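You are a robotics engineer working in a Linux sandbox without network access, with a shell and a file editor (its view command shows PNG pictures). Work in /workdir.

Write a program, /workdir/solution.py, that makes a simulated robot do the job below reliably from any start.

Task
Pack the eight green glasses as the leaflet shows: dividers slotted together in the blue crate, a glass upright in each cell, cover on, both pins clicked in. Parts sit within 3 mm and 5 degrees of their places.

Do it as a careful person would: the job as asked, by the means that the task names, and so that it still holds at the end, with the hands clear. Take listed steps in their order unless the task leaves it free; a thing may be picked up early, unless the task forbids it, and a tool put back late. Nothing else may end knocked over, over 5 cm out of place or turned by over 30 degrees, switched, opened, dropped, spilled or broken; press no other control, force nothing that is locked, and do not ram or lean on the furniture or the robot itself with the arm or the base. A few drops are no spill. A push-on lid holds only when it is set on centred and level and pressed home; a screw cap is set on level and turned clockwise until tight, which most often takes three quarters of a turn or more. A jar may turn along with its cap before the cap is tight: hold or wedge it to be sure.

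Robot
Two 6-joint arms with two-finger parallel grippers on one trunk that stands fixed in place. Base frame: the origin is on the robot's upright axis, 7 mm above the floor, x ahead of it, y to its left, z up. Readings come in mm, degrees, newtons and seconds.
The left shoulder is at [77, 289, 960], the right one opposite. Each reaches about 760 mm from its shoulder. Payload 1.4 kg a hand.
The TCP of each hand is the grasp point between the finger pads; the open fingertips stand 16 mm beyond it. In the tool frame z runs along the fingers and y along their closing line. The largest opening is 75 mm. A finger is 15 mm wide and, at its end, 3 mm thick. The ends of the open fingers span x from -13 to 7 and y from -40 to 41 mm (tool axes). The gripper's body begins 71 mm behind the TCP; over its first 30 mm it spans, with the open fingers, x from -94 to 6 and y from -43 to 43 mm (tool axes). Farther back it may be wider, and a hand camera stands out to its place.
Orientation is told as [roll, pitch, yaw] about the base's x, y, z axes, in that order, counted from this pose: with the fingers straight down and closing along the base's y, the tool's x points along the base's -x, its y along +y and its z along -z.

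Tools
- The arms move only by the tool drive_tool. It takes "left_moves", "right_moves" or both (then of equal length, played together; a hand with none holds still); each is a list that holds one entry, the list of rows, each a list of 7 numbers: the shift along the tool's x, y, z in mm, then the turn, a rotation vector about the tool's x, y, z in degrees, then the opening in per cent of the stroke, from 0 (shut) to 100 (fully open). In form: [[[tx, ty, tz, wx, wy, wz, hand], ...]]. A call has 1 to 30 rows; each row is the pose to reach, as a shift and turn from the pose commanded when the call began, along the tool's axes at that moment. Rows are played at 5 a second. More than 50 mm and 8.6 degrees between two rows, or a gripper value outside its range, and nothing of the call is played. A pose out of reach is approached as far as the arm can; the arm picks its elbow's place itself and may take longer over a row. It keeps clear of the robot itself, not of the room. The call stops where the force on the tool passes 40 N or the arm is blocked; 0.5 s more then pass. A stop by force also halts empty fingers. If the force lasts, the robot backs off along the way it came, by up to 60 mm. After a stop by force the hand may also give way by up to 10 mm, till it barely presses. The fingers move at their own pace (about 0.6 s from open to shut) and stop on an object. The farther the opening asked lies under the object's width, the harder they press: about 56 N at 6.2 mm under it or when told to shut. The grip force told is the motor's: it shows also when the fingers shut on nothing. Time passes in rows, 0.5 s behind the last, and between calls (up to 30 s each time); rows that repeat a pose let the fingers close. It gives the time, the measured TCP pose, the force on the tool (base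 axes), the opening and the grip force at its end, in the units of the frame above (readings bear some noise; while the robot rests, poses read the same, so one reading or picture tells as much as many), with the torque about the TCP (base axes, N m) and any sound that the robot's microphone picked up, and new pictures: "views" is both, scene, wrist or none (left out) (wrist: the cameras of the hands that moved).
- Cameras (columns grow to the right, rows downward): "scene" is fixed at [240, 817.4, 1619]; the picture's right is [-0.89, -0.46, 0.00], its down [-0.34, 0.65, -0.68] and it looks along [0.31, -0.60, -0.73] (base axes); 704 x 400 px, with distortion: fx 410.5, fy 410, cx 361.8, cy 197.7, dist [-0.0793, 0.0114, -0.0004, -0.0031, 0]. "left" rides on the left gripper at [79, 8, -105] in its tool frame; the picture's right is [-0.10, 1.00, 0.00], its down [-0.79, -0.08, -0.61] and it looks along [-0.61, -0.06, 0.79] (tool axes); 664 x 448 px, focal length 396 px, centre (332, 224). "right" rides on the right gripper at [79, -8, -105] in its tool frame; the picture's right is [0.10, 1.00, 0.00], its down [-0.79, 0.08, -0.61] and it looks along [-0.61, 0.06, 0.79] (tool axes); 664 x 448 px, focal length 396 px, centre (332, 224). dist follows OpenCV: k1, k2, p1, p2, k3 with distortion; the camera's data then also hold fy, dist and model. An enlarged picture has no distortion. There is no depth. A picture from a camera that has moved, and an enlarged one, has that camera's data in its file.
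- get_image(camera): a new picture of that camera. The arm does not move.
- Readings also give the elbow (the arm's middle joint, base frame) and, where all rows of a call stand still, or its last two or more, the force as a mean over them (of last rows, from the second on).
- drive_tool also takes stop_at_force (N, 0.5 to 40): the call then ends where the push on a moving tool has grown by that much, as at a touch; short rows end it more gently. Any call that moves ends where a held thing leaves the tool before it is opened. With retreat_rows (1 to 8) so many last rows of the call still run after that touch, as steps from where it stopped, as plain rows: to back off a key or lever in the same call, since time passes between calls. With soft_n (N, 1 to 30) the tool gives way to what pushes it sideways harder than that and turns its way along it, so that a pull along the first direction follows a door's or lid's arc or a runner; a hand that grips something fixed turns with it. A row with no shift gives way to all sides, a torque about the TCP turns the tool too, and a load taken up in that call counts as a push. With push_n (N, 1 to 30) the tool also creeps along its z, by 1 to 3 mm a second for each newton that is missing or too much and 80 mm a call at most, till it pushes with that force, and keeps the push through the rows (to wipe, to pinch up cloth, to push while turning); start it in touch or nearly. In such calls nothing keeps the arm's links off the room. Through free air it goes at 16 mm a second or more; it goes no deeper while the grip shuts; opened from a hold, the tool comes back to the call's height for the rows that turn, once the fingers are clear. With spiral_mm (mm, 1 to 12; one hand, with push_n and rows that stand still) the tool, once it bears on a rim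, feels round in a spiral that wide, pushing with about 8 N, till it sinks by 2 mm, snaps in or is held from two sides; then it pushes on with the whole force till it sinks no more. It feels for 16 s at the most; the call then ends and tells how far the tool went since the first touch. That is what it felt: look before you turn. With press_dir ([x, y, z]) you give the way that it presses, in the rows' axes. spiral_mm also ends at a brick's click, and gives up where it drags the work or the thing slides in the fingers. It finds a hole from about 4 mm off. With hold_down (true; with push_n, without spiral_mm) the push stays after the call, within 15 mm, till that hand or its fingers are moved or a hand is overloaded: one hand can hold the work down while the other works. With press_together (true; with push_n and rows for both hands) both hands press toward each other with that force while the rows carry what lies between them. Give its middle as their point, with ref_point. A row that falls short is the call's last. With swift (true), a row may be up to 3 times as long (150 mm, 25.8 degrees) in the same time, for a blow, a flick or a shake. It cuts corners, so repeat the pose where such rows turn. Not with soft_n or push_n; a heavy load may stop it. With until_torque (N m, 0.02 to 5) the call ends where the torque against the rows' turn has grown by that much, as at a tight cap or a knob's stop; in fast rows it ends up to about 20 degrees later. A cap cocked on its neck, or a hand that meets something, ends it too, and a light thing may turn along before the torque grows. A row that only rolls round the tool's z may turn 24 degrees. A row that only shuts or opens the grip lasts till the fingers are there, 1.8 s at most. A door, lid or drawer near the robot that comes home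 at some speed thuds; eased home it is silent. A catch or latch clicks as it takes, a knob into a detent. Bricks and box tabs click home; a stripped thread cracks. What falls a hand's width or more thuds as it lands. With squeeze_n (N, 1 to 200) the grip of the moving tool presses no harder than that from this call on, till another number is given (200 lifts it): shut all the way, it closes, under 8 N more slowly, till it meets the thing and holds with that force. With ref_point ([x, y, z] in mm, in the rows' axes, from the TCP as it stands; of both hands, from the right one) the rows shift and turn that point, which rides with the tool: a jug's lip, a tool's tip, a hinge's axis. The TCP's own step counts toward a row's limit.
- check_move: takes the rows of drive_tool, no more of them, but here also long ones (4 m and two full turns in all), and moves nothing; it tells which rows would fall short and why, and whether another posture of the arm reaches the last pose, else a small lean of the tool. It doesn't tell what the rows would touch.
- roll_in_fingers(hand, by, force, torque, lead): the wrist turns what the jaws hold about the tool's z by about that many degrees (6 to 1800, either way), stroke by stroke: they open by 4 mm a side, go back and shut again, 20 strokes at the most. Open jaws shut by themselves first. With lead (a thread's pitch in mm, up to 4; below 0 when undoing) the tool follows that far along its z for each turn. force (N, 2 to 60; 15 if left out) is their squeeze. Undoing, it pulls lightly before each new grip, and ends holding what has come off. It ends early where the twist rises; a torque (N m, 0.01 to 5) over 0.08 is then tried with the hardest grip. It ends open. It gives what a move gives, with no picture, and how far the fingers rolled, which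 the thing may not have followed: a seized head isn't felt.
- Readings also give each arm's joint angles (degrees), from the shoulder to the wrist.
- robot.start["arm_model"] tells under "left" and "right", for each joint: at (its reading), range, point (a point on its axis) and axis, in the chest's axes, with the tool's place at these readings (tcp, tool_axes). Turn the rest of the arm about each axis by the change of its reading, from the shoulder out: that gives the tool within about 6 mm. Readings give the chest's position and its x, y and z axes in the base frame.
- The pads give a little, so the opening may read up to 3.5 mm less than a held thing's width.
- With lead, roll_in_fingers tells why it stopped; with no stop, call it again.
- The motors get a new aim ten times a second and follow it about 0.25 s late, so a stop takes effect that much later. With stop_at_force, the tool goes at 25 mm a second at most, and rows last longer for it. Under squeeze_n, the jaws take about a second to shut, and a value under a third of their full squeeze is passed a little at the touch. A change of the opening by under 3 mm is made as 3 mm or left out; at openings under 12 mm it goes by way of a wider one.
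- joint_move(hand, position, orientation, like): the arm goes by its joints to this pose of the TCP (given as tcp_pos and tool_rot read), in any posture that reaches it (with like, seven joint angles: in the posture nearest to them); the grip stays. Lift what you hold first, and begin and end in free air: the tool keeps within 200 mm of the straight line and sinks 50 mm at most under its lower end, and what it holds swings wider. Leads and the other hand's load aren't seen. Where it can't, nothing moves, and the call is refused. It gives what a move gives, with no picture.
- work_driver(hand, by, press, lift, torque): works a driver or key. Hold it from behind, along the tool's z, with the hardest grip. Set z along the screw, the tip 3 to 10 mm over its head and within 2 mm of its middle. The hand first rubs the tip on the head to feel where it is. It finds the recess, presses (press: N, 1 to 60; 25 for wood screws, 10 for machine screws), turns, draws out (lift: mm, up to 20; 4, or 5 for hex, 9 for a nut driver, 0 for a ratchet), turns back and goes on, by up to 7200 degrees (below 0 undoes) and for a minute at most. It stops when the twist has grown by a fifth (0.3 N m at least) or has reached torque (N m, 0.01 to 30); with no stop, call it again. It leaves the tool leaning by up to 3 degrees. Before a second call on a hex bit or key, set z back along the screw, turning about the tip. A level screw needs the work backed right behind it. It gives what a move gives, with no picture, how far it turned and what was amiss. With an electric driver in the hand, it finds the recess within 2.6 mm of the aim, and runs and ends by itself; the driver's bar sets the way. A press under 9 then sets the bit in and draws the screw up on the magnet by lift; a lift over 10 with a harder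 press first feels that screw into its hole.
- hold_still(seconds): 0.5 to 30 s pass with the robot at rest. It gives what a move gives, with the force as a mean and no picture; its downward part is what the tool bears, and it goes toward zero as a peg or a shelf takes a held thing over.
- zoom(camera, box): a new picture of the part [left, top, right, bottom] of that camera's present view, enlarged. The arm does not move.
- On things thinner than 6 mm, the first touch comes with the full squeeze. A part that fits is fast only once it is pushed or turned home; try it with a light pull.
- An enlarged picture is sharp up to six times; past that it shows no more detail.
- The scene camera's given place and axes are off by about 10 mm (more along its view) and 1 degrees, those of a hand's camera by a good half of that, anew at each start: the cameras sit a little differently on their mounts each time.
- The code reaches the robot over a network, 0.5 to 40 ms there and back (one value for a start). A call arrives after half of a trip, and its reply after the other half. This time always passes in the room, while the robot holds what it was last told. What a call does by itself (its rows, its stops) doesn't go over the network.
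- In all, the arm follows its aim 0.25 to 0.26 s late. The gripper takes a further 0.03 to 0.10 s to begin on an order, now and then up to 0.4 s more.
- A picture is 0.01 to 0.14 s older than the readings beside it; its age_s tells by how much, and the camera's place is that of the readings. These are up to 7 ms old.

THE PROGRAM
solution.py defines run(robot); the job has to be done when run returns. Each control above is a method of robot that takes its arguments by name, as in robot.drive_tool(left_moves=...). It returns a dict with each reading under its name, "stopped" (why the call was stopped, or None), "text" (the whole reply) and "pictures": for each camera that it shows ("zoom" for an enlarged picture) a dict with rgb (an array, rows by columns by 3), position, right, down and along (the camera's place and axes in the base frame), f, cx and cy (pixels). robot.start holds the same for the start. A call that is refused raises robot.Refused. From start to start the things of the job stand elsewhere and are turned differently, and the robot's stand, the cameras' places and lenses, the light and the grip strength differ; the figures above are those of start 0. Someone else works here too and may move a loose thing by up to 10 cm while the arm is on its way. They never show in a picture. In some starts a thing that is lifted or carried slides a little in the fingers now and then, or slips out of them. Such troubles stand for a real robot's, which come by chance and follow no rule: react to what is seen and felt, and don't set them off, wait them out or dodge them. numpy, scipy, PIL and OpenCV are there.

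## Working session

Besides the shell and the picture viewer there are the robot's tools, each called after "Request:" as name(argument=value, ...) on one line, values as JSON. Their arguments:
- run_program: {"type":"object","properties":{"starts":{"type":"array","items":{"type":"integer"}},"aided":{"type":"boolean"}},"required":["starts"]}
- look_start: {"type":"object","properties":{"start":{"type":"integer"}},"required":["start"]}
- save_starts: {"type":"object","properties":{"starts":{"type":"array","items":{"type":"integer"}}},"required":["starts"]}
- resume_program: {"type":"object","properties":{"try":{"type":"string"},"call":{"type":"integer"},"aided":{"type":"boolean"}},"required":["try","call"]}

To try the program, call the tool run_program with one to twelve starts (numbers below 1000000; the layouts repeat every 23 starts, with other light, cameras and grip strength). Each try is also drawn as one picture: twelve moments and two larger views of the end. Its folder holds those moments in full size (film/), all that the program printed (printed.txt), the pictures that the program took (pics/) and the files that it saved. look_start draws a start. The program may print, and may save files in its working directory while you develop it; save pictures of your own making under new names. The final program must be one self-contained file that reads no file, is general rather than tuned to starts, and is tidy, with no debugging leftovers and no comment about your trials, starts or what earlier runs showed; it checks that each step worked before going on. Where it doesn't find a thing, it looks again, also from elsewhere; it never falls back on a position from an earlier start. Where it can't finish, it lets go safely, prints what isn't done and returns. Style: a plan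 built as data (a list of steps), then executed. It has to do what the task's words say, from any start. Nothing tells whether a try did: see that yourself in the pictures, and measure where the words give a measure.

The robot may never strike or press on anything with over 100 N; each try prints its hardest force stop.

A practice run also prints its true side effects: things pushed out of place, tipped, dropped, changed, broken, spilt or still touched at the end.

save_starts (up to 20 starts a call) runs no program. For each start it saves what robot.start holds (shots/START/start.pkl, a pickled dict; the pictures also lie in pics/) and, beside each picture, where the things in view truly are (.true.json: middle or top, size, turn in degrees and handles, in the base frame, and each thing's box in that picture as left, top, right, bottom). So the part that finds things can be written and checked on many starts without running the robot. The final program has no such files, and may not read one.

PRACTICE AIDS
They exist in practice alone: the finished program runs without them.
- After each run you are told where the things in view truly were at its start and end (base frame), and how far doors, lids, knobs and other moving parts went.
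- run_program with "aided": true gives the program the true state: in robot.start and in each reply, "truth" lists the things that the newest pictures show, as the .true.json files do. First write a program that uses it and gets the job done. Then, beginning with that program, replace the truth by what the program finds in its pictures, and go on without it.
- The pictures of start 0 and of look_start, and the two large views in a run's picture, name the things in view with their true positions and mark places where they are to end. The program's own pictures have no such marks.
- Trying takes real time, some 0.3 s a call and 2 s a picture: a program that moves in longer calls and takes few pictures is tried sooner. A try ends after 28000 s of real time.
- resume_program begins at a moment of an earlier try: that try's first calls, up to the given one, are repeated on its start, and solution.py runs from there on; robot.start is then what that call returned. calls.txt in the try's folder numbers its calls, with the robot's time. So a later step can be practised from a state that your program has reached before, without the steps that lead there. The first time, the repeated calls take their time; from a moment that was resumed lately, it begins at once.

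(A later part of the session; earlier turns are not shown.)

Request:
resume_program(try="073_start152", call=677, aided=true)

```text
start 152: the program ran to its end; ended at 906 s after 15 calls; force stops 0; side effects: none; picture: runs/094_start152/film.png
truly, at the start (base frame, mm): blue glass crate middle [425.0, 174.0, 754.0], turned 117.0 degrees; long divider middle [403.0, 535.0, 759.0], turned 12.0 degrees; short divider middle [468.0, 592.0, 759.0], turned 12.0 degrees; short divider middle [321.0, 561.0, 759.0], turned 12.0 degrees; short divider middle [386.0, 617.0, 759.0], turned 12.0 degrees; green dessert glass middle [614.0, -34.0, 772.0], turned -77.0 degrees; green dessert glass middle [632.0, -112.0, 772.0], turned -77.0 degrees; green dessert glass middle [650.0, -190.0, 772.0], turned -77.0 degrees; green dessert glass middle [536.0, -53.0, 772.0], turned -77.0 degrees; green dessert glass middle [554.0, -131.0, 772.0], turned -77.0 degrees; green dessert glass middle [572.0, -208.0, 772.0], turned -77.0 degrees; green dessert glass middle [458.0, -71.0, 772.0], turned -77.0 degrees; green dessert glass middle [386.0, -127.0, 769.0], turned -156.0 degrees; clear crate cover middle [423.0, 441.0, 771.0], turned 12.0 degrees; red locking pin middle [525.0, -246.0, 748.0], turned -71.0 degrees; red locking pin middle [481.0, -140.0, 748.0], turned 155.0 degrees
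truly, at the end (base frame, mm): blue glass crate middle [424.0, 174.0, 754.0], turned 117.0 degrees; long divider middle [424.0, 175.0, 755.0], turned -63.0 degrees; short divider middle [453.0, 118.0, 755.0], turned 27.0 degrees; short divider middle [424.0, 174.0, 755.0], turned 27.0 degrees; green dessert glass middle [464.0, 160.0, 768.0], turned -43.0 degrees; green dessert glass middle [382.0, 189.0, 768.0], turned -22.0 degrees; green dessert glass middle [496.0, 104.0, 768.0], turned -30.0 degrees; green dessert glass middle [436.0, 217.0, 768.0], turned -53.0 degrees; green dessert glass middle [412.0, 133.0, 768.0], turned -30.0 degrees; green dessert glass middle [442.0, 76.0, 768.0], turned -18.0 degrees; green dessert glass middle [406.0, 273.0, 768.0], turned -50.0 degrees; green dessert glass middle [355.0, 247.0, 768.0], turned -131.0 degrees; clear crate cover middle [424.0, 175.0, 799.0], turned -63.0 degrees; red locking pin middle [494.0, 39.0, 776.0], turned -82.0 degrees; red locking pin middle [481.0, -140.0, 748.0], turned 156.0 degrees; glass board middle [540.0, -134.0, 743.0], turned -77.0 degrees
SQ 200 678:804.9,3,60N,0 679:802.9,3,61N,0 680:796.2,9,60N,0 681:790.5,12,60N,0* 682:794.5,-2,61N,0 683:792.5,0,0N,0 684:840.1,0,0N,0
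```

Request:
resume_program(try="073_start152", call=677, aided=true)

```text
start 152: the program ran to its end; ended at 906 s after 15 calls; force stops 0; side effects: none; picture: runs/095_start152/film.png
truly, at the start (base frame, mm): blue glass crate middle [425.0, 174.0, 754.0], turned 117.0 degrees; long divider middle [403.0, 535.0, 759.0], turned 12.0 degrees; short divider middle [468.0, 592.0, 759.0], turned 12.0 degrees; short divider middle [321.0, 561.0, 759.0], turned 12.0 degrees; short divider middle [386.0, 617.0, 759.0], turned 12.0 degrees; green dessert glass middle [614.0, -34.0, 772.0], turned -77.0 degrees; green dessert glass middle [632.0, -112.0, 772.0], turned -77.0 degrees; green dessert glass middle [650.0, -190.0, 772.0], turned -77.0 degrees; green dessert glass middle [536.0, -53.0, 772.0], turned -77.0 degrees; green dessert glass middle [554.0, -131.0, 772.0], turned -77.0 degrees; green dessert glass middle [572.0, -208.0, 772.0], turned -77.0 degrees; green dessert glass middle [458.0, -71.0, 772.0], turned -77.0 degrees; green dessert glass middle [386.0, -127.0, 769.0], turned -156.0 degrees; clear crate cover middle [423.0, 441.0, 771.0], turned 12.0 degrees; red locking pin middle [525.0, -246.0, 748.0], turned -71.0 degrees; red locking pin middle [481.0, -140.0, 748.0], turned 155.0 degrees
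truly, at the end (base frame, mm): blue glass crate middle [424.0, 174.0, 754.0], turned 117.0 degrees; long divider middle [424.0, 175.0, 755.0], turned -63.0 degrees; short divider middle [453.0, 118.0, 755.0], turned 27.0 degrees; short divider middle [395.0, 231.0, 755.0], turned 27.0 degrees; short divider middle [424.0, 174.0, 755.0], turned 27.0 degrees; green dessert glass middle [464.0, 160.0, 768.0], turned -43.0 degrees; green dessert glass middle [382.0, 189.0, 768.0], turned -22.0 degrees; green dessert glass middle [496.0, 104.0, 768.0], turned -30.0 degrees; green dessert glass middle [436.0, 217.0, 768.0], turned -53.0 degrees; green dessert glass middle [412.0, 133.0, 768.0], turned -30.0 degrees; green dessert glass middle [442.0, 76.0, 768.0], turned -18.0 degrees; green dessert glass middle [406.0, 273.0, 768.0], turned -50.0 degrees; green dessert glass middle [355.0, 247.0, 768.0], turned -131.0 degrees; clear crate cover middle [424.0, 175.0, 799.0], turned -63.0 degrees; red locking pin middle [494.0, 39.0, 776.0], turned -82.0 degrees; red locking pin middle [481.0, -140.0, 748.0], turned 156.0 degrees
SQ 200 678:804.9,3,60N,0 679:803.0,3,61N,0 680:796.3,9,60N,0 681:790.4,12,60N,0* 682:794.1,-0,61N,0 683:793.4,0,0N,0 684:842.5,-2,0N,0
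```

Request:
resume_program(try="073_start152", call=677, aided=true)

```text
start 152: the program ran to its end; ended at 906 s after 15 calls; force stops 0; side effects: none; picture: runs/096_start152/film.png
truly, at the start (base frame, mm): blue glass crate middle [425.0, 174.0, 754.0], turned 117.0 degrees; long divider middle [403.0, 535.0, 759.0], turned 12.0 degrees; short divider middle [468.0, 592.0, 759.0], turned 12.0 degrees; short divider middle [321.0, 561.0, 759.0], turned 12.0 degrees; short divider middle [386.0, 617.0, 759.0], turned 12.0 degrees; green dessert glass middle [614.0, -34.0, 772.0], turned -77.0 degrees; green dessert glass middle [632.0, -112.0, 772.0], turned -77.0 degrees; green dessert glass middle [650.0, -190.0, 772.0], turned -77.0 degrees; green dessert glass middle [536.0, -53.0, 772.0], turned -77.0 degrees; green dessert glass middle [554.0, -131.0, 772.0], turned -77.0 degrees; green dessert glass middle [572.0, -208.0, 772.0], turned -77.0 degrees; green dessert glass middle [458.0, -71.0, 772.0], turned -77.0 degrees; green dessert glass middle [386.0, -127.0, 769.0], turned -156.0 degrees; clear crate cover middle [423.0, 441.0, 771.0], turned 12.0 degrees; red locking pin middle [525.0, -246.0, 748.0], turned -71.0 degrees; red locking pin middle [481.0, -140.0, 748.0], turned 155.0 degrees
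truly, at the end (base frame, mm): blue glass crate middle [424.0, 174.0, 754.0], turned 117.0 degrees; long divider middle [424.0, 175.0, 755.0], turned -63.0 degrees; short divider middle [453.0, 118.0, 755.0], turned 27.0 degrees; short divider middle [395.0, 231.0, 755.0], turned 27.0 degrees; short divider middle [424.0, 174.0, 755.0], turned 27.0 degrees; green dessert glass middle [464.0, 160.0, 768.0], turned -43.0 degrees; green dessert glass middle [382.0, 189.0, 768.0], turned -22.0 degrees; green dessert glass middle [496.0, 104.0, 768.0], turned -30.0 degrees; green dessert glass middle [436.0, 217.0, 768.0], turned -53.0 degrees; green dessert glass middle [412.0, 133.0, 768.0], turned -30.0 degrees; green dessert glass middle [442.0, 76.0, 768.0], turned -18.0 degrees; green dessert glass middle [406.0, 273.0, 768.0], turned -50.0 degrees; green dessert glass middle [355.0, 247.0, 768.0], turned -131.0 degrees; clear crate cover middle [424.0, 175.0, 799.0], turned -63.0 degrees; red locking pin middle [494.0, 39.0, 776.0], turned -82.0 degrees; red locking pin middle [481.0, -140.0, 748.0], turned 156.0 degrees
SQ 200 678:804.6,3,60N,0 679:801.9,2,61N,0 680:796.4,7,59N,0 681:790.5,12,60N,0* 682:794.1,-0,60N,0 683:793.6,-0,0N,0 684:840.2,0,0N,0
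```

Request:
resume_program(try="073_start152", call=677, aided=true)

```text
start 152: the program ran to its end; ended at 906 s after 15 calls; force stops 0; side effects: none; picture: runs/097_start152/film.png
truly, at the start (base frame, mm): blue glass crate middle [425.0, 174.0, 754.0], turned 117.0 degrees; long divider middle [403.0, 535.0, 759.0], turned 12.0 degrees; short divider middle [468.0, 592.0, 759.0], turned 12.0 degrees; short divider middle [321.0, 561.0, 759.0], turned 12.0 degrees; short divider middle [386.0, 617.0, 759.0], turned 12.0 degrees; green dessert glass middle [614.0, -34.0, 772.0], turned -77.0 degrees; green dessert glass middle [632.0, -112.0, 772.0], turned -77.0 degrees; green dessert glass middle [650.0, -190.0, 772.0], turned -77.0 degrees; green dessert glass middle [536.0, -53.0, 772.0], turned -77.0 degrees; green dessert glass middle [554.0, -131.0, 772.0], turned -77.0 degrees; green dessert glass middle [572.0, -208.0, 772.0], turned -77.0 degrees; green dessert glass middle [458.0, -71.0, 772.0], turned -77.0 degrees; green dessert glass middle [386.0, -127.0, 769.0], turned -156.0 degrees; clear crate cover middle [423.0, 441.0, 771.0], turned 12.0 degrees; red locking pin middle [525.0, -246.0, 748.0], turned -71.0 degrees; red locking pin middle [481.0, -140.0, 748.0], turned 155.0 degrees
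truly, at the end (base frame, mm): blue glass crate middle [425.0, 175.0, 754.0], turned 117.0 degrees; long divider middle [424.0, 175.0, 755.0], turned -63.0 degrees; short divider middle [453.0, 118.0, 755.0], turned 27.0 degrees; short divider middle [424.0, 174.0, 755.0], turned 27.0 degrees; green dessert glass middle [464.0, 160.0, 768.0], turned -43.0 degrees; green dessert glass middle [382.0, 189.0, 768.0], turned -22.0 degrees; green dessert glass middle [496.0, 104.0, 768.0], turned -30.0 degrees; green dessert glass middle [436.0, 217.0, 768.0], turned -53.0 degrees; green dessert glass middle [412.0, 133.0, 768.0], turned -30.0 degrees; green dessert glass middle [442.0, 76.0, 768.0], turned -18.0 degrees; green dessert glass middle [406.0, 273.0, 768.0], turned -50.0 degrees; green dessert glass middle [355.0, 247.0, 768.0], turned -131.0 degrees; clear crate cover middle [424.0, 175.0, 799.0], turned -63.0 degrees; red locking pin middle [494.0, 39.0, 776.0], turned -82.0 degrees; red locking pin middle [481.0, -140.0, 748.0], turned 156.0 degrees; glass board middle [540.0, -134.0, 743.0], turned -77.0 degrees
SQ 200 678:804.6,2,60N,0 679:800.5,2,61N,0 680:796.5,8,60N,0 681:790.6,11,60N,0* 682:794.0,0,61N,0 683:793.4,-0,0N,0 684:840.0,-2,0N,0
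```

```bash
cd /workdir && wc -l src/*.py && cat src/g_choose.py
```

```text
    14 src/_head.py
   130 src/a_kin.py
   296 src/b_shapes.py
   168 src/b_things.py
   177 src/c_vision.py
   242 src/d_arm.py
   235 src/e_find.py
   262 src/f_bench.py
   203 src/g_choose.py
   244 src/h_scene.py
   387 src/i_hands.py
    42 src/j_run.py
  2400 total

# ---------------------------------------------------------------- choosing hands and grips
# Each way to hold a thing somewhere has a cost, in an array by arm, twin and grip.

NEVER, STOPOVER, CRATE_MOVE = 100.0, 5.0, 8.0
Move = namedtuple('Move', 'cost arm twin grip goal_twin')
WAYS = [spin(z=way) for way in range(0, 360, 30)]
RESTS = {  # how a thing can be set down for a while, each with its cost; a glass set down at a slant rights itself
    GLASS: [(0, np.eye(4))] + [(2, shift(z=5.6) @ way @ spin(y=15)) for way in WAYS]
    + [(9, shift(z=23.2) @ way @ spin(y=88) @ shift(z=-33)) for way in WAYS[::2]],
    PIN: [(0, shift(z=10.1) @ way @ spin(y=87) @ shift(z=-29)) for way in WAYS],
}


def crowding(gap):
    return np.where(gap > 0.3, 6 * np.exp(-np.maximum(gap, 0) / 2.5), NEVER)


class Chooser:
    def __init__(self, bench, arms):
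        self.bench, self.arms = bench, arms

    def strains(self, kind, frame, wary=0):
        """The costs of reach, of lean and of coming near what stays where it is; `wary` is that of bare reach."""
        tools = frame @ kind.holds
        costs = np.full((len(self.arms),) + tools.shape[:2], NEVER)
        rolls = (tilt(frame) > 45) & (abs(kind.grips[:, 2, 1]) < 0.5)
        askew = np.where(rolls, 0.12 if kind is PIN else 0.3, 0.45) if kind.round else 0.8
        upright = np.argwhere((tools[..., 2, 2] < -0.35) & (abs(tools[..., 2, 1]) < askew))
        tools = tools[tuple(upright.T)]
        for cost, arm in zip(costs, self.arms):
            joints, room = arm.reach(np.array([tools, shift(z=kind.lift) @ tools]))
            room = np.minimum(room, 160 - joints[..., 2]).min(0)
            good = room > 1
            if good.any():
                cost[tuple(upright[good].T)] = (
                    5 / (room[good] + 2) + wary * (room[good] < 3) + 4 * (1 + tools[good, 2, 2]) + 8 * tools[good, 2, 1] ** 2
                    + 0.3 * (joints[0, good, 5] / 120) ** 2 + 0.5 * (joints[0, good, 4] / 45) ** 2
                    + crowding(self.bench.headroom(balls_at(tools[good], HAND_BODY))))
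        return costs + kind.qualms

    @staticmethod
    def crowded(kind, frame, blocks, asked=True):
        """The costs of the open hand coming near these blocks, by twin and grip."""
        costs = np.zeros(kind.holds.shape[:2])
        asked = np.nonzero(np.broadcast_to(asked, costs.shape))
        if len(asked[0]):
            hands = balls_at(frame @ kind.holds[asked], gripper_balls(kind.widths[asked[1]] + SPARE))
            costs[asked] = crowding(gaps(blocks, hands))
        return costs

    def costs(self, kind, frame, blocks):
        costs = self.strains(kind, frame)
        for cost, arm, free in zip(costs, self.arms, costs < NEVER):
            if free.any():
                cost[free] += crowding(gaps(blocks, wrist_balls(arm.hand, frame @ kind.holds[free])) - 10)
        return costs + self.crowded(kind, frame, blocks, costs.min(0) < NEVER)

    def taking(self, thing, gone=()):
        """The costs of taking a thing from where it rests, when these others have gone."""
        bench = self.bench
        costs = self.costs(thing.kind, thing.frame, bench.blocks([thing, *gone]))
        if not bench.vacant(COVER):  # the packed crate gets a wide berth, as a nudge may shift the glasses in it
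            berth = [part._replace(skin=8.0) for part in bench.blocks(bench.of(PIN, HOLDER))]
            costs += np.minimum(self.crowded(thing.kind, thing.frame, berth, costs.min(0) < NEVER), 6)
        return costs + thing.qualms

    def leaving(self, thing, goal):
        return self.costs(thing.kind, goal, self.bench.blocks([thing]))

    def seating(self, kind, frame, blocks, wary=0):
        """Roughly the costs of leaving a thing here: only a divider is held so low that these blocks are in the way."""
        costs = self.strains(kind, frame, wary)
        return costs + self.crowded(kind, frame, blocks, (costs.min(0) < NEVER) & (kind in (LONG, SHORT)))

    def move(self, taking, leaving):
        both = taking.min(1) + leaving.min(1)
        arm, grip = np.unravel_index(both.argmin(), both.shape)
        return Move(both.min(), arm, taking[arm, :, grip].argmin(), grip, leaving[arm, :, grip].argmin())

    def push(self, pin):
        """The arm that best presses on a pin's head, and its tool's pose there in the pin's frame."""
        costs = self.costs(PIN_HEAD, pin.frame, self.bench.blocks([pin]))
        arm, twin, grip = np.unravel_index(costs.argmin(), costs.shape)
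        if costs.min() >= NEVER:
            raise Trouble('no hand can press on the pin')
        return arm, PIN_HEAD.holds[twin, grip]

    @staticmethod
    def pairing(things, takings, leavings):
        """Which thing best goes to which seat: rows of cost, thing and seat."""
        kind, leavings, costs = things[0].kind, np.min(leavings, 2), []
        for thing, taking in zip(things, np.min(takings, 2)):
            possible = (kind is not PIN and tilt(thing.frame) < 45) | (kind.grips[:, 2, 2] > -0.66)  # after a stopover
            indirect = taking.min() + leavings[..., possible].min((1, 2)) + (STOPOVER if kind.round else NEVER)
            costs.append(np.minimum((taking + leavings).min((1, 2)), indirect))
        rows, seats = linear_sum_assignment(np.power(costs, 1.5))
        return [(costs[row][seat], row, seat) for row, seat in zip(rows, seats)]

    def next_of(self, kind):
        """The thing of this kind to be packed next, and its seat."""
        bench = self.bench
        strays = sorted(bench.strays(kind), key=lambda thing: -thing.middle[2])
        seats = [seat for seat in bench.vacant(kind)
                 if not any(other.contains(apply(bench.crate.frame @ seat, kind.middle)) for other in strays[1:])]
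        leavings = [self.seating(kind, bench.crate.frame @ seat, bench.blocks(bench.of(kind))) for seat in seats]
        if not (strays or bench.loose(kind)):
            raise Trouble(f'no {kind.name} is to be seen')
        for things in (strays[:1] or bench.loose(kind), bench.of(kind)):  # if need be, a packed one moves over
            takings = [self.strains(kind, thing.frame) for thing in things]
            cost, which, where = min((cost + self.taking(things[which]).min(), which, where)
                                     for cost, which, where in sorted(self.pairing(things, takings, leavings))[:4])
            if cost < NEVER or kind is not SHORT:
                break
        return things[which], seats[where]

    def likely_hand(self, thing, goal):
        move = self.move(3 * self.strains(thing.kind, thing.frame), self.strains(thing.kind, goal))
        return HANDS[move.arm] if move.cost < 3 * NEVER else nearest_hand(thing.middle)

    def stopovers(self, thing):
        """Frames at which a glass or pin can be set down, on the bare table or on a board."""
        bench = self.bench
        spots = np.reshape([*bench.spots, *COARSE.level(bench.table)[bench.bare > 30]], (-1, 3))
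        room = np.r_[np.full(len(bench.spots), 45), bench.bare[bench.bare > 30]]
        if len(spots):
            room = np.minimum(room, gaps(bench.blocks([thing]) + bench.scenery, as_balls(spots + UP * 10)[:, None]) - 10)
        while (room > 30).any():
            spot, narrow = spots[room.argmax()], 60 / (room.max() - 15)
            yield from ((narrow + qualm, pose(spot) @ rest) for qualm, rest in RESTS[thing.kind])
            room[np.linalg.norm(spots - spot, axis=1) < 40] = 0

    def route(self, thing, goal):
        """The next move of a thing, and the frame it leads to: the goal or a stopover."""
        taking, leaving = self.taking(thing), self.leaving(thing, goal)
        direct = self.move(taking, leaving)
        routes = [(direct.cost, direct, goal)]
        if thing.kind.round and direct.cost > taking.min() + leaving.min() + STOPOVER:
            def via(costs):
                turning = (costs.min((1, 2)) + leaving.min((1, 2))).min() + 3 * STOPOVER  # with one more stopover
                return self.move(taking, costs).cost + min(self.move(costs, leaving).cost, turning) + 1

            frames = sorted(self.stopovers(thing), key=lambda pair: pair[0] + via(self.strains(thing.kind, pair[1])))
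            for narrow, frame in frames[:80]:
                costs = self.leaving(thing, frame)
                routes.append((narrow + via(costs), self.move(taking, costs), frame))
        cost, move, frame = min(routes, key=lambda route: route[0])
        if cost >= NEVER:
            raise Trouble(f'no hand can take the {thing.kind.name} to its place')
        return move, frame

    def crate_places(self):
        """Frames near the crate at which it has room on the bare table, in mixed order, each with its margin."""
        bench = self.bench
        spots = COARSE.level(bench.table)[::4, ::4][bench.bare[::4, ::4] > CRATE_WIDTH + 5]
        spots = spots[np.linalg.norm(spots - bench.crate.frame[:3, 3], axis=1) < 260]
        foot, blocks = lattice(*box(CRATE_BODY, CRATE_WIDTH, 0, 0), 20), bench.blocks([bench.crate]) + bench.scenery
        for k in np.random.default_rng(0).permutation(60 * len(spots)):
            frame = pose(spots[k // 60]) @ spin(z=6 * k % 360)
            margin = COARSE.at(bench.bare, apply(frame, foot)).min() - 7
            if margin > 0:
                margin = min(margin, gaps(blocks, as_balls(apply(frame, CRATE.hull))[None])[0] - 14)
            if margin > 0:
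                yield frame, margin

    def crate_move(self):
        """A move that brings the crate to where the rest of the packing is much easier, or None."""
        bench, crate = self.bench, self.bench.crate
        work, inside, gone = [], blocks_of(CRATE, np.eye(4)), [crate]
        for kind, seats in SEATS.items():
            gone += bench.of(kind)
            takings = [self.taking(thing, gone) for thing in bench.loose(kind)]
            if takings:
                places = [(seat, self.crowded(kind, seat, inside)) for seat in bench.vacant(kind)]
                work.append((kind, takings, places, bench.blocks(gone)))
            inside += [part for seat in seats for part in blocks_of(kind, seat)]

        def effort(frame, limit):
            """The next divider has to go in here; for the rest the crate can be moved again, till it holds glasses."""
            dividers, rest, total = [], 0.0, 0.0
            for kind, takings, places, outside in sorted(work, key=lambda part: part[0] is GLASS):
                leavings = [self.seating(kind, frame @ seat, outside, 9) + crowded for seat, crowded in places]
                pairs = self.pairing(bench.loose(kind), takings, leavings)
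                costs = sorted(cost - takings[thing].min() for cost, thing, _ in pairs)
                dividers, rest = (dividers + costs, rest) if kind in (LONG, SHORT) else (dividers, rest + sum(costs))
                total = dividers[0] + np.minimum(dividers[1:], 50).sum() + min(rest, 48) if dividers else rest
                if total > limit:
                    break
            return total

        least, best = effort(crate.frame, np.inf) - CRATE_MOVE, None
        if least < 24:
            return None
        taking = self.taking(crate)
        for frame, margin in itertools.islice(self.crate_places(), 700):
            if (taking + self.strains(CRATE, frame)).min() < NEVER:
                cost = np.linalg.norm(frame[:3, 3] - crate.frame[:3, 3]) / 60 + 12 / (margin + 3)
                cost += effort(frame, least - cost)
                costs = cost + taking + (self.leaving(crate, frame) if cost < least else 0)
                if costs.min() < least:
                    arm, twin, grip = np.unravel_index(costs.argmin(), costs.shape)
                    least, best = costs.min(), (Move(costs.min(), arm, twin, grip, twin), frame)
        return best
```

```bash
cd /workdir && cat src/i_hands.py
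```

```text
# ---------------------------------------------------------------- handling

# Where a thing is offered to its seat, one after the other: along the fingers' plane, across it, and turned.
OFFERS = [(0, 0, 0)] * 2 + [sign * np.array(offset) for offset in
                            [(2.5, 0, 0), (0, 2, 0), (2, 2, 0), (2, -2, 0), (5, 0, 0), (0, 0, 0.8), (0, 4.5, 0), (8, 0, 0)]
                            for sign in (0, -1, 1)]
PUSHES = (4, 8, 12, 15, 18, 21, 24, 27, 30, 33, 35)  # N on a pin
SLIDES = [shift(x, 0, z) @ spin(y=pitch) for x, z, pitch in
          [(4, 0, 0), (-4, 0, 0), (8, 0, 0), (-8, 0, 0), (0, 4, 0), (0, 8, 0), (0, -4, 0), (0, 0, 5), (0, 0, -5),
           (0, 0, 10), (0, 0, -10), (0, 4, 5), (0, 4, -5)]]
SWINGS = [spin(y=sign * pitch) for pitch in (16, 23, 32) for sign in (1, -1)]  # a round thing is held at two points only


def raised(tool, height):
    return shift(z=height) @ tool


def backed_off(tool, distance):
    """The pose from which open fingers go straight down over what they are to grip."""
    return pose(distance * unit(UP - tool[2, 1] * tool[:3, 1])) @ tool


def clicked(arm):
    return 'snap' in arm.heard or 'click' in arm.heard


def skidded(arm, goal):
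    return np.hypot(*arm.misses(goal).mean(0)[:2]) > 8


class Packer(Scout):
    """Takes things, carries them and puts them into their seats."""

    def __init__(self, robot):
        super().__init__(robot)
        self.chooser = Chooser(self.bench, list(self.arms.values()))

    def see_held(self, arm, picture):
        """Measures how the thing sits in the fingers."""
        kind = arm.held.kind
        if not arm.holding:
            raise Trouble(f'the {kind.name} has slipped out of the hand')
        shape = self.bench.crate_shape() if kind is CRATE else kind.shape
        found = refit(picture, placed(shape, arm.grasp), arm.tool, 2.5, (1.5, 0.6, 1.5, 1.8, 2, 1.8),
                      SLIDES + SWINGS if kind.round else SLIDES, 0.2)
        if found.share > kind.shares[0] and found.count > 11:
            arm.hold = inverse(arm.tool) @ found.frame @ arm.grasp
            if found.share > kind.shares[1]:
                arm.grasp = arm.hold

    def opening(self, tool, thing, width):
        """An opening that leaves the fingers as much room outside as inside."""
        gap = gaps(self.bench.blocks([thing]), balls_at(tool[None], gripper_balls(width + SPARE)))[0]
        return width + np.clip(SPARE / 2 + gap, 5, 14)

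    def take(self, arm, thing, move):
        """Brings the open fingers down over a thing and grips it."""
        def see_grip(look):
            if not self.see_thing(look, thing, 2.5, 0.3):
                raise Trouble(f'the {kind.name} is not between the fingers')
            return thing.frame @ hold

        kind = thing.kind
        hold, width = kind.holds[move.twin, move.grip], kind.widths[move.grip]
        opening, arm.opening = self.opening(thing.frame @ hold, thing, width), STROKE
        thing.shun(hold)  # until it has worked
        picture = self.bench.peek(arm, backed_off(thing.frame @ hold, 55), thing.hull, kind.aside)
        if not self.see_thing(picture, thing, *((6, 0.55) if thing.looks < 2 else (3, 0.3))):
            raise Trouble(f'the {kind.name} is not where it was')
        arm.opening = opening
        self.bench.travel(arm, backed_off(thing.frame @ hold, 45))
        arm.settle(backed_off(thing.frame @ hold, 30), (opening - width) / 6)
        arm.slide(thing.frame @ hold, 9)
        if np.linalg.norm(difference(arm.tool, thing.frame @ hold)[:3]) > 9:
            raise Trouble(f'the hand does not get down to the {kind.name}')
        arm.home_in(see_grip, 1.2)
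        self.close_on(arm, thing, move)
        thing.qualms, thing.looks = 0.0, 0

    def close_on(self, arm, thing, move):
        """Grips the thing that is between the open fingers."""
        kind, before = thing.kind, arm.tool
        grip, width = kind.grips[move.grip], kind.widths[move.grip]
        for squeeze in (6, 200) if kind.round else (200,):
            arm.grip(0, squeeze_n=squeeze)
            if not max(0.45 * width, width - 4.8) < arm.width < 1.04 * width + 0.9:
                raise Trouble(f'the fingers missed the {kind.name}')
        slip = difference(inverse(grip), inverse(before) @ thing.frame @ kind.twins[move.twin])
        arm.grasp = arm.hold = inverse(grip) @ nudge(slip * [1, 0, 1, 0, 1, 0])
        arm.held, thing.frame, thing.seat = thing, before @ arm.hold, None
        for part in self.bench.packed if kind is CRATE else ():
            part.seat = kind.twins[move.twin] @ part.seat
        self.bench.vacate(thing)

    def lift(self, arm):
        arm.slide(raised(arm.tool, arm.held.kind.lift), 16)
        self.see_held(arm, arm.picture())

    def regrip(self, arm, move):
        """Stands the held divider beside its rack and grips it anew: edge-on, a slide in the fingers hardly shows."""
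        def see_grip(look):  # it may lean on a finger, so the hand follows it only along its length
            seen = refit(look, thing.kind.shape, thing.frame, 5, (4, 1, 0.3, 5, 0.1, 1), SLIDES[:4])
            thing.frame = thing.frame @ shift(difference(thing.frame, seen.frame)[0])
            return thing.frame @ grip

        thing = arm.held
        grip = thing.kind.grips[move.grip]
        frames = np.array([levelled(thing.frame) @ shift(y=y) for y in (-14, 14)])
        frame = frames[gaps(self.bench.blocks([thing]), balls_at(frames @ grip, gripper_balls(12))).argmax()]
        arm.slide(raised(arm.tool, 35))
        self.bench.travel(arm, raised(frame @ grip, thing.kind.lift + 20))
        arm.settle(raised(frame @ grip, 45), 1.5)
        arm.slide(raised(frame @ grip, 5), 6)
        arm.held, rack, thing.frame = None, thing.frame, frame
        arm.grip(9)
        arm.slide(frame @ grip)
        arm.home_in(see_grip, 2.5)
        self.close_on(arm, thing, move._replace(twin=0))
        self.lift(arm)
        thing.frame = rack

    def let_go(self, arm):
        thing = arm.held
        thing.frame, arm.held = arm.tool @ arm.hold, None
        self.bench.set_crate(self.bench.crate.frame)
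        arm.press(0)
        arm.grip(self.opening(arm.tool, thing, arm.width + 1.5))
        arm.slide(backed_off(arm.tool, 50), 16)

    def set_down(self, arm, frame):
        kind = arm.held.kind
        self.bench.travel(arm, raised(frame @ inverse(arm.hold), kind.lift))
        self.see_held(arm, arm.picture())
        arm.settle(raised(frame @ inverse(arm.hold), 20), 1.2, 16)
        arm.slide(raised(frame @ inverse(arm.hold), -6), 5)
        arm.press(2)
        self.let_go(arm)

    def over(self, arm, seat, height, offer=(0, 0, 0)):
        """The tool's pose when what it holds is so high over that seat."""
        frame = self.bench.crate.frame @ shift(z=height) @ seat
        return frame @ shift(*offer[:2]) @ spin(z=offer[2]) @ inverse(arm.hold)

    def height(self, arm, seat):
        """How high the held thing is over its seat."""
        return (inverse(self.bench.crate.frame @ seat) @ arm.tool @ arm.hold)[2, 3]

    def approach(self, arm, seat):
        """Takes the held thing high over its seat, making sure of the crate on the way."""
        kind, crate = arm.held.kind, self.bench.crate
        for _ in range(2):
            picture = self.bench.peek(arm, self.over(arm, seat, kind.lift), apply(crate.frame, CRATE_POINTS))
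            self.see_held(arm, picture)
            if self.see_crate(arm, picture, *((0.8, 0.25) if kind is COVER else (7, 0.55))):
                break
            self.locate_crate(self.use(HANDS[arm.hand == 'left']) if kind is COVER else arm)
            self.use(arm.hand)
        self.bench.travel(arm, self.over(arm, seat, kind.lift))
        arm.settle(self.over(arm, seat, kind.lift - 10), 2.5)

    def align(self, arm, seat, height, offer, within):
        """Sees the held thing and the crate in one picture, and brings the thing to that height over its seat."""
        def see_both(picture):
            self.see_held(arm, picture)
            if arm.held.kind is not COVER and not self.see_crate(arm, picture, 2, 0.4) and height > 1:
                raise Trouble('the crate is not where it was')
            return self.over(arm, seat, height, offer)

        arm.home_in(see_both, within)

    def lower(self, arm, seat, height, offer):
        """Lowers the held thing gently to that height over its seat; tells whether it got there."""
        for _ in range(2):  # a stretched arm trails far behind at first
            arm.slide(self.over(arm, seat, height, offer), 7)
            if self.height(arm, seat) < height + 8:
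                return True
        return False

    def rock(self, arm, seat, offer):
        """Rocks a divider that has turned in the fingers and jams between the crate's walls; tells whether it sank."""
        hold = arm.hold
        heights = -arm.misses(self.over(arm, seat, 0, offer))[:, 2]
        if heights.max() > 35 or np.ptp(heights) > 5:  # it rests on the rim
            return False
        for pitch in (-3, 3, -6, 0):
            arm.hold = hold @ spin(y=pitch * np.sign(inverse(hold)[0, 3]))
            arm.slide(self.over(arm, seat, 0, offer), 7)
            if self.height(arm, seat) < 10:
                return True
        return False

    def offer(self, arm, seat, offer):
        """Lowers the held thing gently into the mouth of its seat; tells whether it went in."""
        kind = arm.held.kind
        for height in (kind.entry + 6, kind.entry - 14, 10)[:3 if kind.entry > 20 else 1]:
            if not (self.lower(arm, seat, height, offer) or kind in (LONG, SHORT) and self.rock(arm, seat, offer)):
                return False
            if height > kind.entry:
                self.align(arm, seat, kind.entry + 4, offer, 1.5 if kind is GLASS else 0.8)
        if kind is GLASS:  # nothing guides it to the middle of its cell
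            self.align(arm, seat, 0.7, (0.9, 0, 0), 0.6)
        elif kind is PIN:  # pressed this far, it stands firmly enough for the last push
            arm.slide(self.over(arm, seat, 0, offer), 7)
            for force in PUSHES[:3]:
                arm.press(force, self.over(arm, seat, 0, offer))
                if skidded(arm, self.over(arm, seat, 0, offer)) and not clicked(arm):
                    return False
                if self.height(arm, seat) < 3:  # snapping home while it is gripped, it would jolt the glasses
                    break
        else:
            arm.slide(self.over(arm, seat, -3, offer), 7)
            arm.press(4)
        return self.height(arm, seat) < {GLASS: 7, COVER: 3, PIN: 6}.get(kind, 14) or clicked(arm)

    def insert(self, arm, seat, move):
        """Offers the held thing to its seat till it goes in, and leaves it there."""
        thing, arm.heard, in_place = arm.held, '', False
        for count, offer in enumerate(OFFERS[:8] if thing.kind is GLASS else OFFERS):
            try:
                if count > 1 and not any(offer) and thing.kind in (LONG, SHORT) and not self.bench.strays(thing.kind):
                    self.regrip(arm, move)
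                if not (any(offer) and in_place):
                    self.approach(arm, seat)
                if self.offer(arm, seat, offer):
                    break
                in_place = True
            except Trouble:
                in_place = False
                if not arm.holding:
                    raise
            arm.slide(raised(arm.tool, max(thing.kind.entry + 8 - self.height(arm, seat), 8)))
        else:
            thing.qualms = 3.0 * (np.arange(len(thing.kind.grips)) == move.grip)
            raise Trouble(f'the {thing.kind.name} does not go into its seat')
        self.leave_in(arm, seat)

    def leave_in(self, arm, seat):
        """Lets go of a thing in its seat and checks how it sits."""
        thing = arm.held
        self.let_go(arm)
        thing.seat, thing.clicked = seat, clicked(arm)
        self.bench.set_crate(self.bench.crate.frame)
        self.confirm(arm, thing)

    def ease_cover_down(self):
        """Wiggles a cover that is pinned at one end and has sprung onto the crate's rim at the other."""
        self.search(COVER)
        cover, seat = self.chooser.next_of(COVER)
        move, _ = self.chooser.route(cover, cover.frame)
        arm = self.use(HANDS[move.arm])
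        self.take(arm, cover, move)
        seat = facing(seat, inverse(self.bench.crate.frame) @ cover.frame)
        with contextlib.suppress(Trouble):
            for x, y, _ in [*ring([(0, 5)]), (0, 0, 0)]:
                arm.slide(self.over(arm, seat, -2, (x, y, 0)), 4)
        self.leave_in(arm, seat)

    def click_in(self, pin):
        """Presses with the shut fingertips on the head of a pin that stands in its hole, till it clicks."""
        def see_head(look):
            if not self.see_crate(arm, look, 2, 0.3):
                raise Trouble('the crate is not where it was')
            return raised(pose(askew) @ pin.frame @ touch, 13)

        bench = self.bench
        which, touch = self.chooser.push(pin)
        arm = self.use(HANDS[which])
        arm.opening = STROKE
        picture = bench.peek(arm, raised(pin.frame @ touch, 45), np.r_[pin.hull, apply(bench.crate.frame, CRATE_POINTS)])
        if not self.see_crate(arm, picture, 7):
            picture = self.locate_crate(arm)
        askew = (self.confirm(arm, pin, picture) - pin.frame)[:3] @ [0, 0, PIN_LENGTH, 1] * [1, 1, 0]
        askew -= np.clip(askew, -1.5, 1.5)
        arm.opening, arm.heard = 0, ''
        bench.travel(arm, raised(pose(askew) @ pin.frame @ touch, 30))
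        arm.slide(raised(pose(askew) @ pin.frame @ touch, 16))
        arm.home_in(see_head, 0.8)
        arm.slide(pose(askew) @ pin.frame @ touch, 5)
        with contextlib.suppress(Trouble):  # as the pin snaps home, the hand may be stopped
            for force in PUSHES:
                arm.press(force, pin.frame @ touch)
                if clicked(arm) or force > 8 and skidded(arm, pin.frame @ touch):
                    break
            arm.press(4)
        pin.clicked = clicked(arm)
        arm.slide(raised(arm.tool, 40))

    def rake(self, arm, glass):
        """Rolls a glass that lies too far off to be gripped toward the arm, under the shut fingers."""
        x, y, _ = glass.middle - ARM_FOOT[arm.hand]
        top = pose(glass.middle + UP * GLASS_RADIUS) @ spin(z=math.degrees(math.atan2(y, x)))
        slant = grips([(0, 0)], [72])[0] @ spin(z=70)
        overlap = max((reach for reach in range(8, 22, 2) if arm.reach(top @ shift(reach - 15) @ slant)[1] > 3), default=0)
        if not overlap:
            raise Trouble('a glass has rolled out of reach')
        arm.opening = 0
        self.bench.travel(arm, top @ shift(-50, 0, 35) @ slant)
        arm.settle(top @ shift(overlap - 15, 0, 18) @ slant, 2)
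        arm.slide(top @ shift(overlap - 15, 0, -2) @ slant, 5)
        arm.slide(top @ shift(-40, 0, 0) @ slant, 10)
        arm.slide(top @ shift(-60, 0, 50) @ slant)
        self.bench.lose(glass, glass.frame)

    def carry(self, kind):
        """Brings one thing of this kind into a seat, if need be by way of stopovers at which it is gripped anew."""
        bench = self.bench
        thing, seat = self.chooser.next_of(kind)
        for _ in range(4):
            goal = bench.crate.frame @ seat
            if thing.seat is None and not self.inspect(self.use(self.chooser.likely_hand(thing, goal)), thing):
                break
            if kind is GLASS and tilt(thing.frame) > 45 and self.chooser.strains(kind, thing.frame).min() >= NEVER:
                self.rake(self.busy, thing)
                break
            move, frame = self.chooser.route(thing, goal)
            arm = self.use(HANDS[move.arm])
            if kind is COVER:  # it will veil the crate, so that is measured beforehand
                tool = raised(goal @ kind.holds[move.goal_twin, move.grip], kind.lift)
                if not self.see_crate(arm, bench.peek(arm, tool, apply(bench.crate.frame, CRATE_POINTS)), 7):
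                    self.locate_crate(arm)
                    break
            self.take(arm, thing, move)
            self.lift(arm)
            if frame is goal:
                self.insert(arm, seat @ kind.twins[move.goal_twin], move)
                break
            self.set_down(arm, frame @ kind.twins[move.goal_twin])

    def move_crate(self):
        """Moves the crate, while it is still light, to where it is easier to pack; tells whether that was needed."""
        bench = self.bench
        better = not any(thing.kind is GLASS for thing in bench.packed) and self.chooser.crate_move()
        if better:
            move, frame = better
            arm = self.use(HANDS[move.arm])
            before = bench.crate.frame
            self.locate_crate(arm)
            if np.linalg.norm(difference(before, bench.crate.frame)) < 8:
                self.take(arm, bench.crate, move)
                self.lift(arm)
                self.set_down(arm, frame @ CRATE.twins[move.goal_twin])
                self.locate_crate(arm)
        return bool(better)

    def fill(self, kind):
        """One more step toward having a thing in each seat of its kind; tells whether all are seen to be there."""
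        bench = self.bench
        proud = [pin for pin in bench.packed if pin.kind is PIN and not pin.clicked]
        if kind is PIN and bench.vacant(COVER):
            self.ease_cover_down()
        elif proud:
            self.click_in(proud[0])
            self.confirm(self.busy, *bench.of(COVER))
        elif bench.vacant(kind):
            self.search(kind)
            if not self.move_crate():
                self.carry(kind)
        else:
            picture = self.locate_crate(self.busy)
            for thing in bench.of(kind) if kind.round else ():
                self.confirm(self.busy, thing, picture)
            return not bench.vacant(kind)
        return False

    def recover(self):
        """Frees the working hand after a mishap: what it still holds goes back to where it was taken from."""
        arm = self.busy
        if arm is None:
            return
        if not arm.holding:
            if arm.held:
                self.bench.lose(arm.held, arm.tool @ arm.hold)
                self.robot.hold_still(seconds=4)
            arm.held = None
            arm.grip(min(max(arm.width + 6, 12), STROKE))
        if arm.tool[2, 3] < self.bench.table + 150:
            arm.slide(raised(arm.tool, 45))
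        if arm.held:
            self.set_down(arm, arm.held.frame)

    def clear_hands(self):
        if self.busy and self.busy.held:
            self.recover()
        for arm in self.arms.values():
            self.rest(arm)
        return True
```

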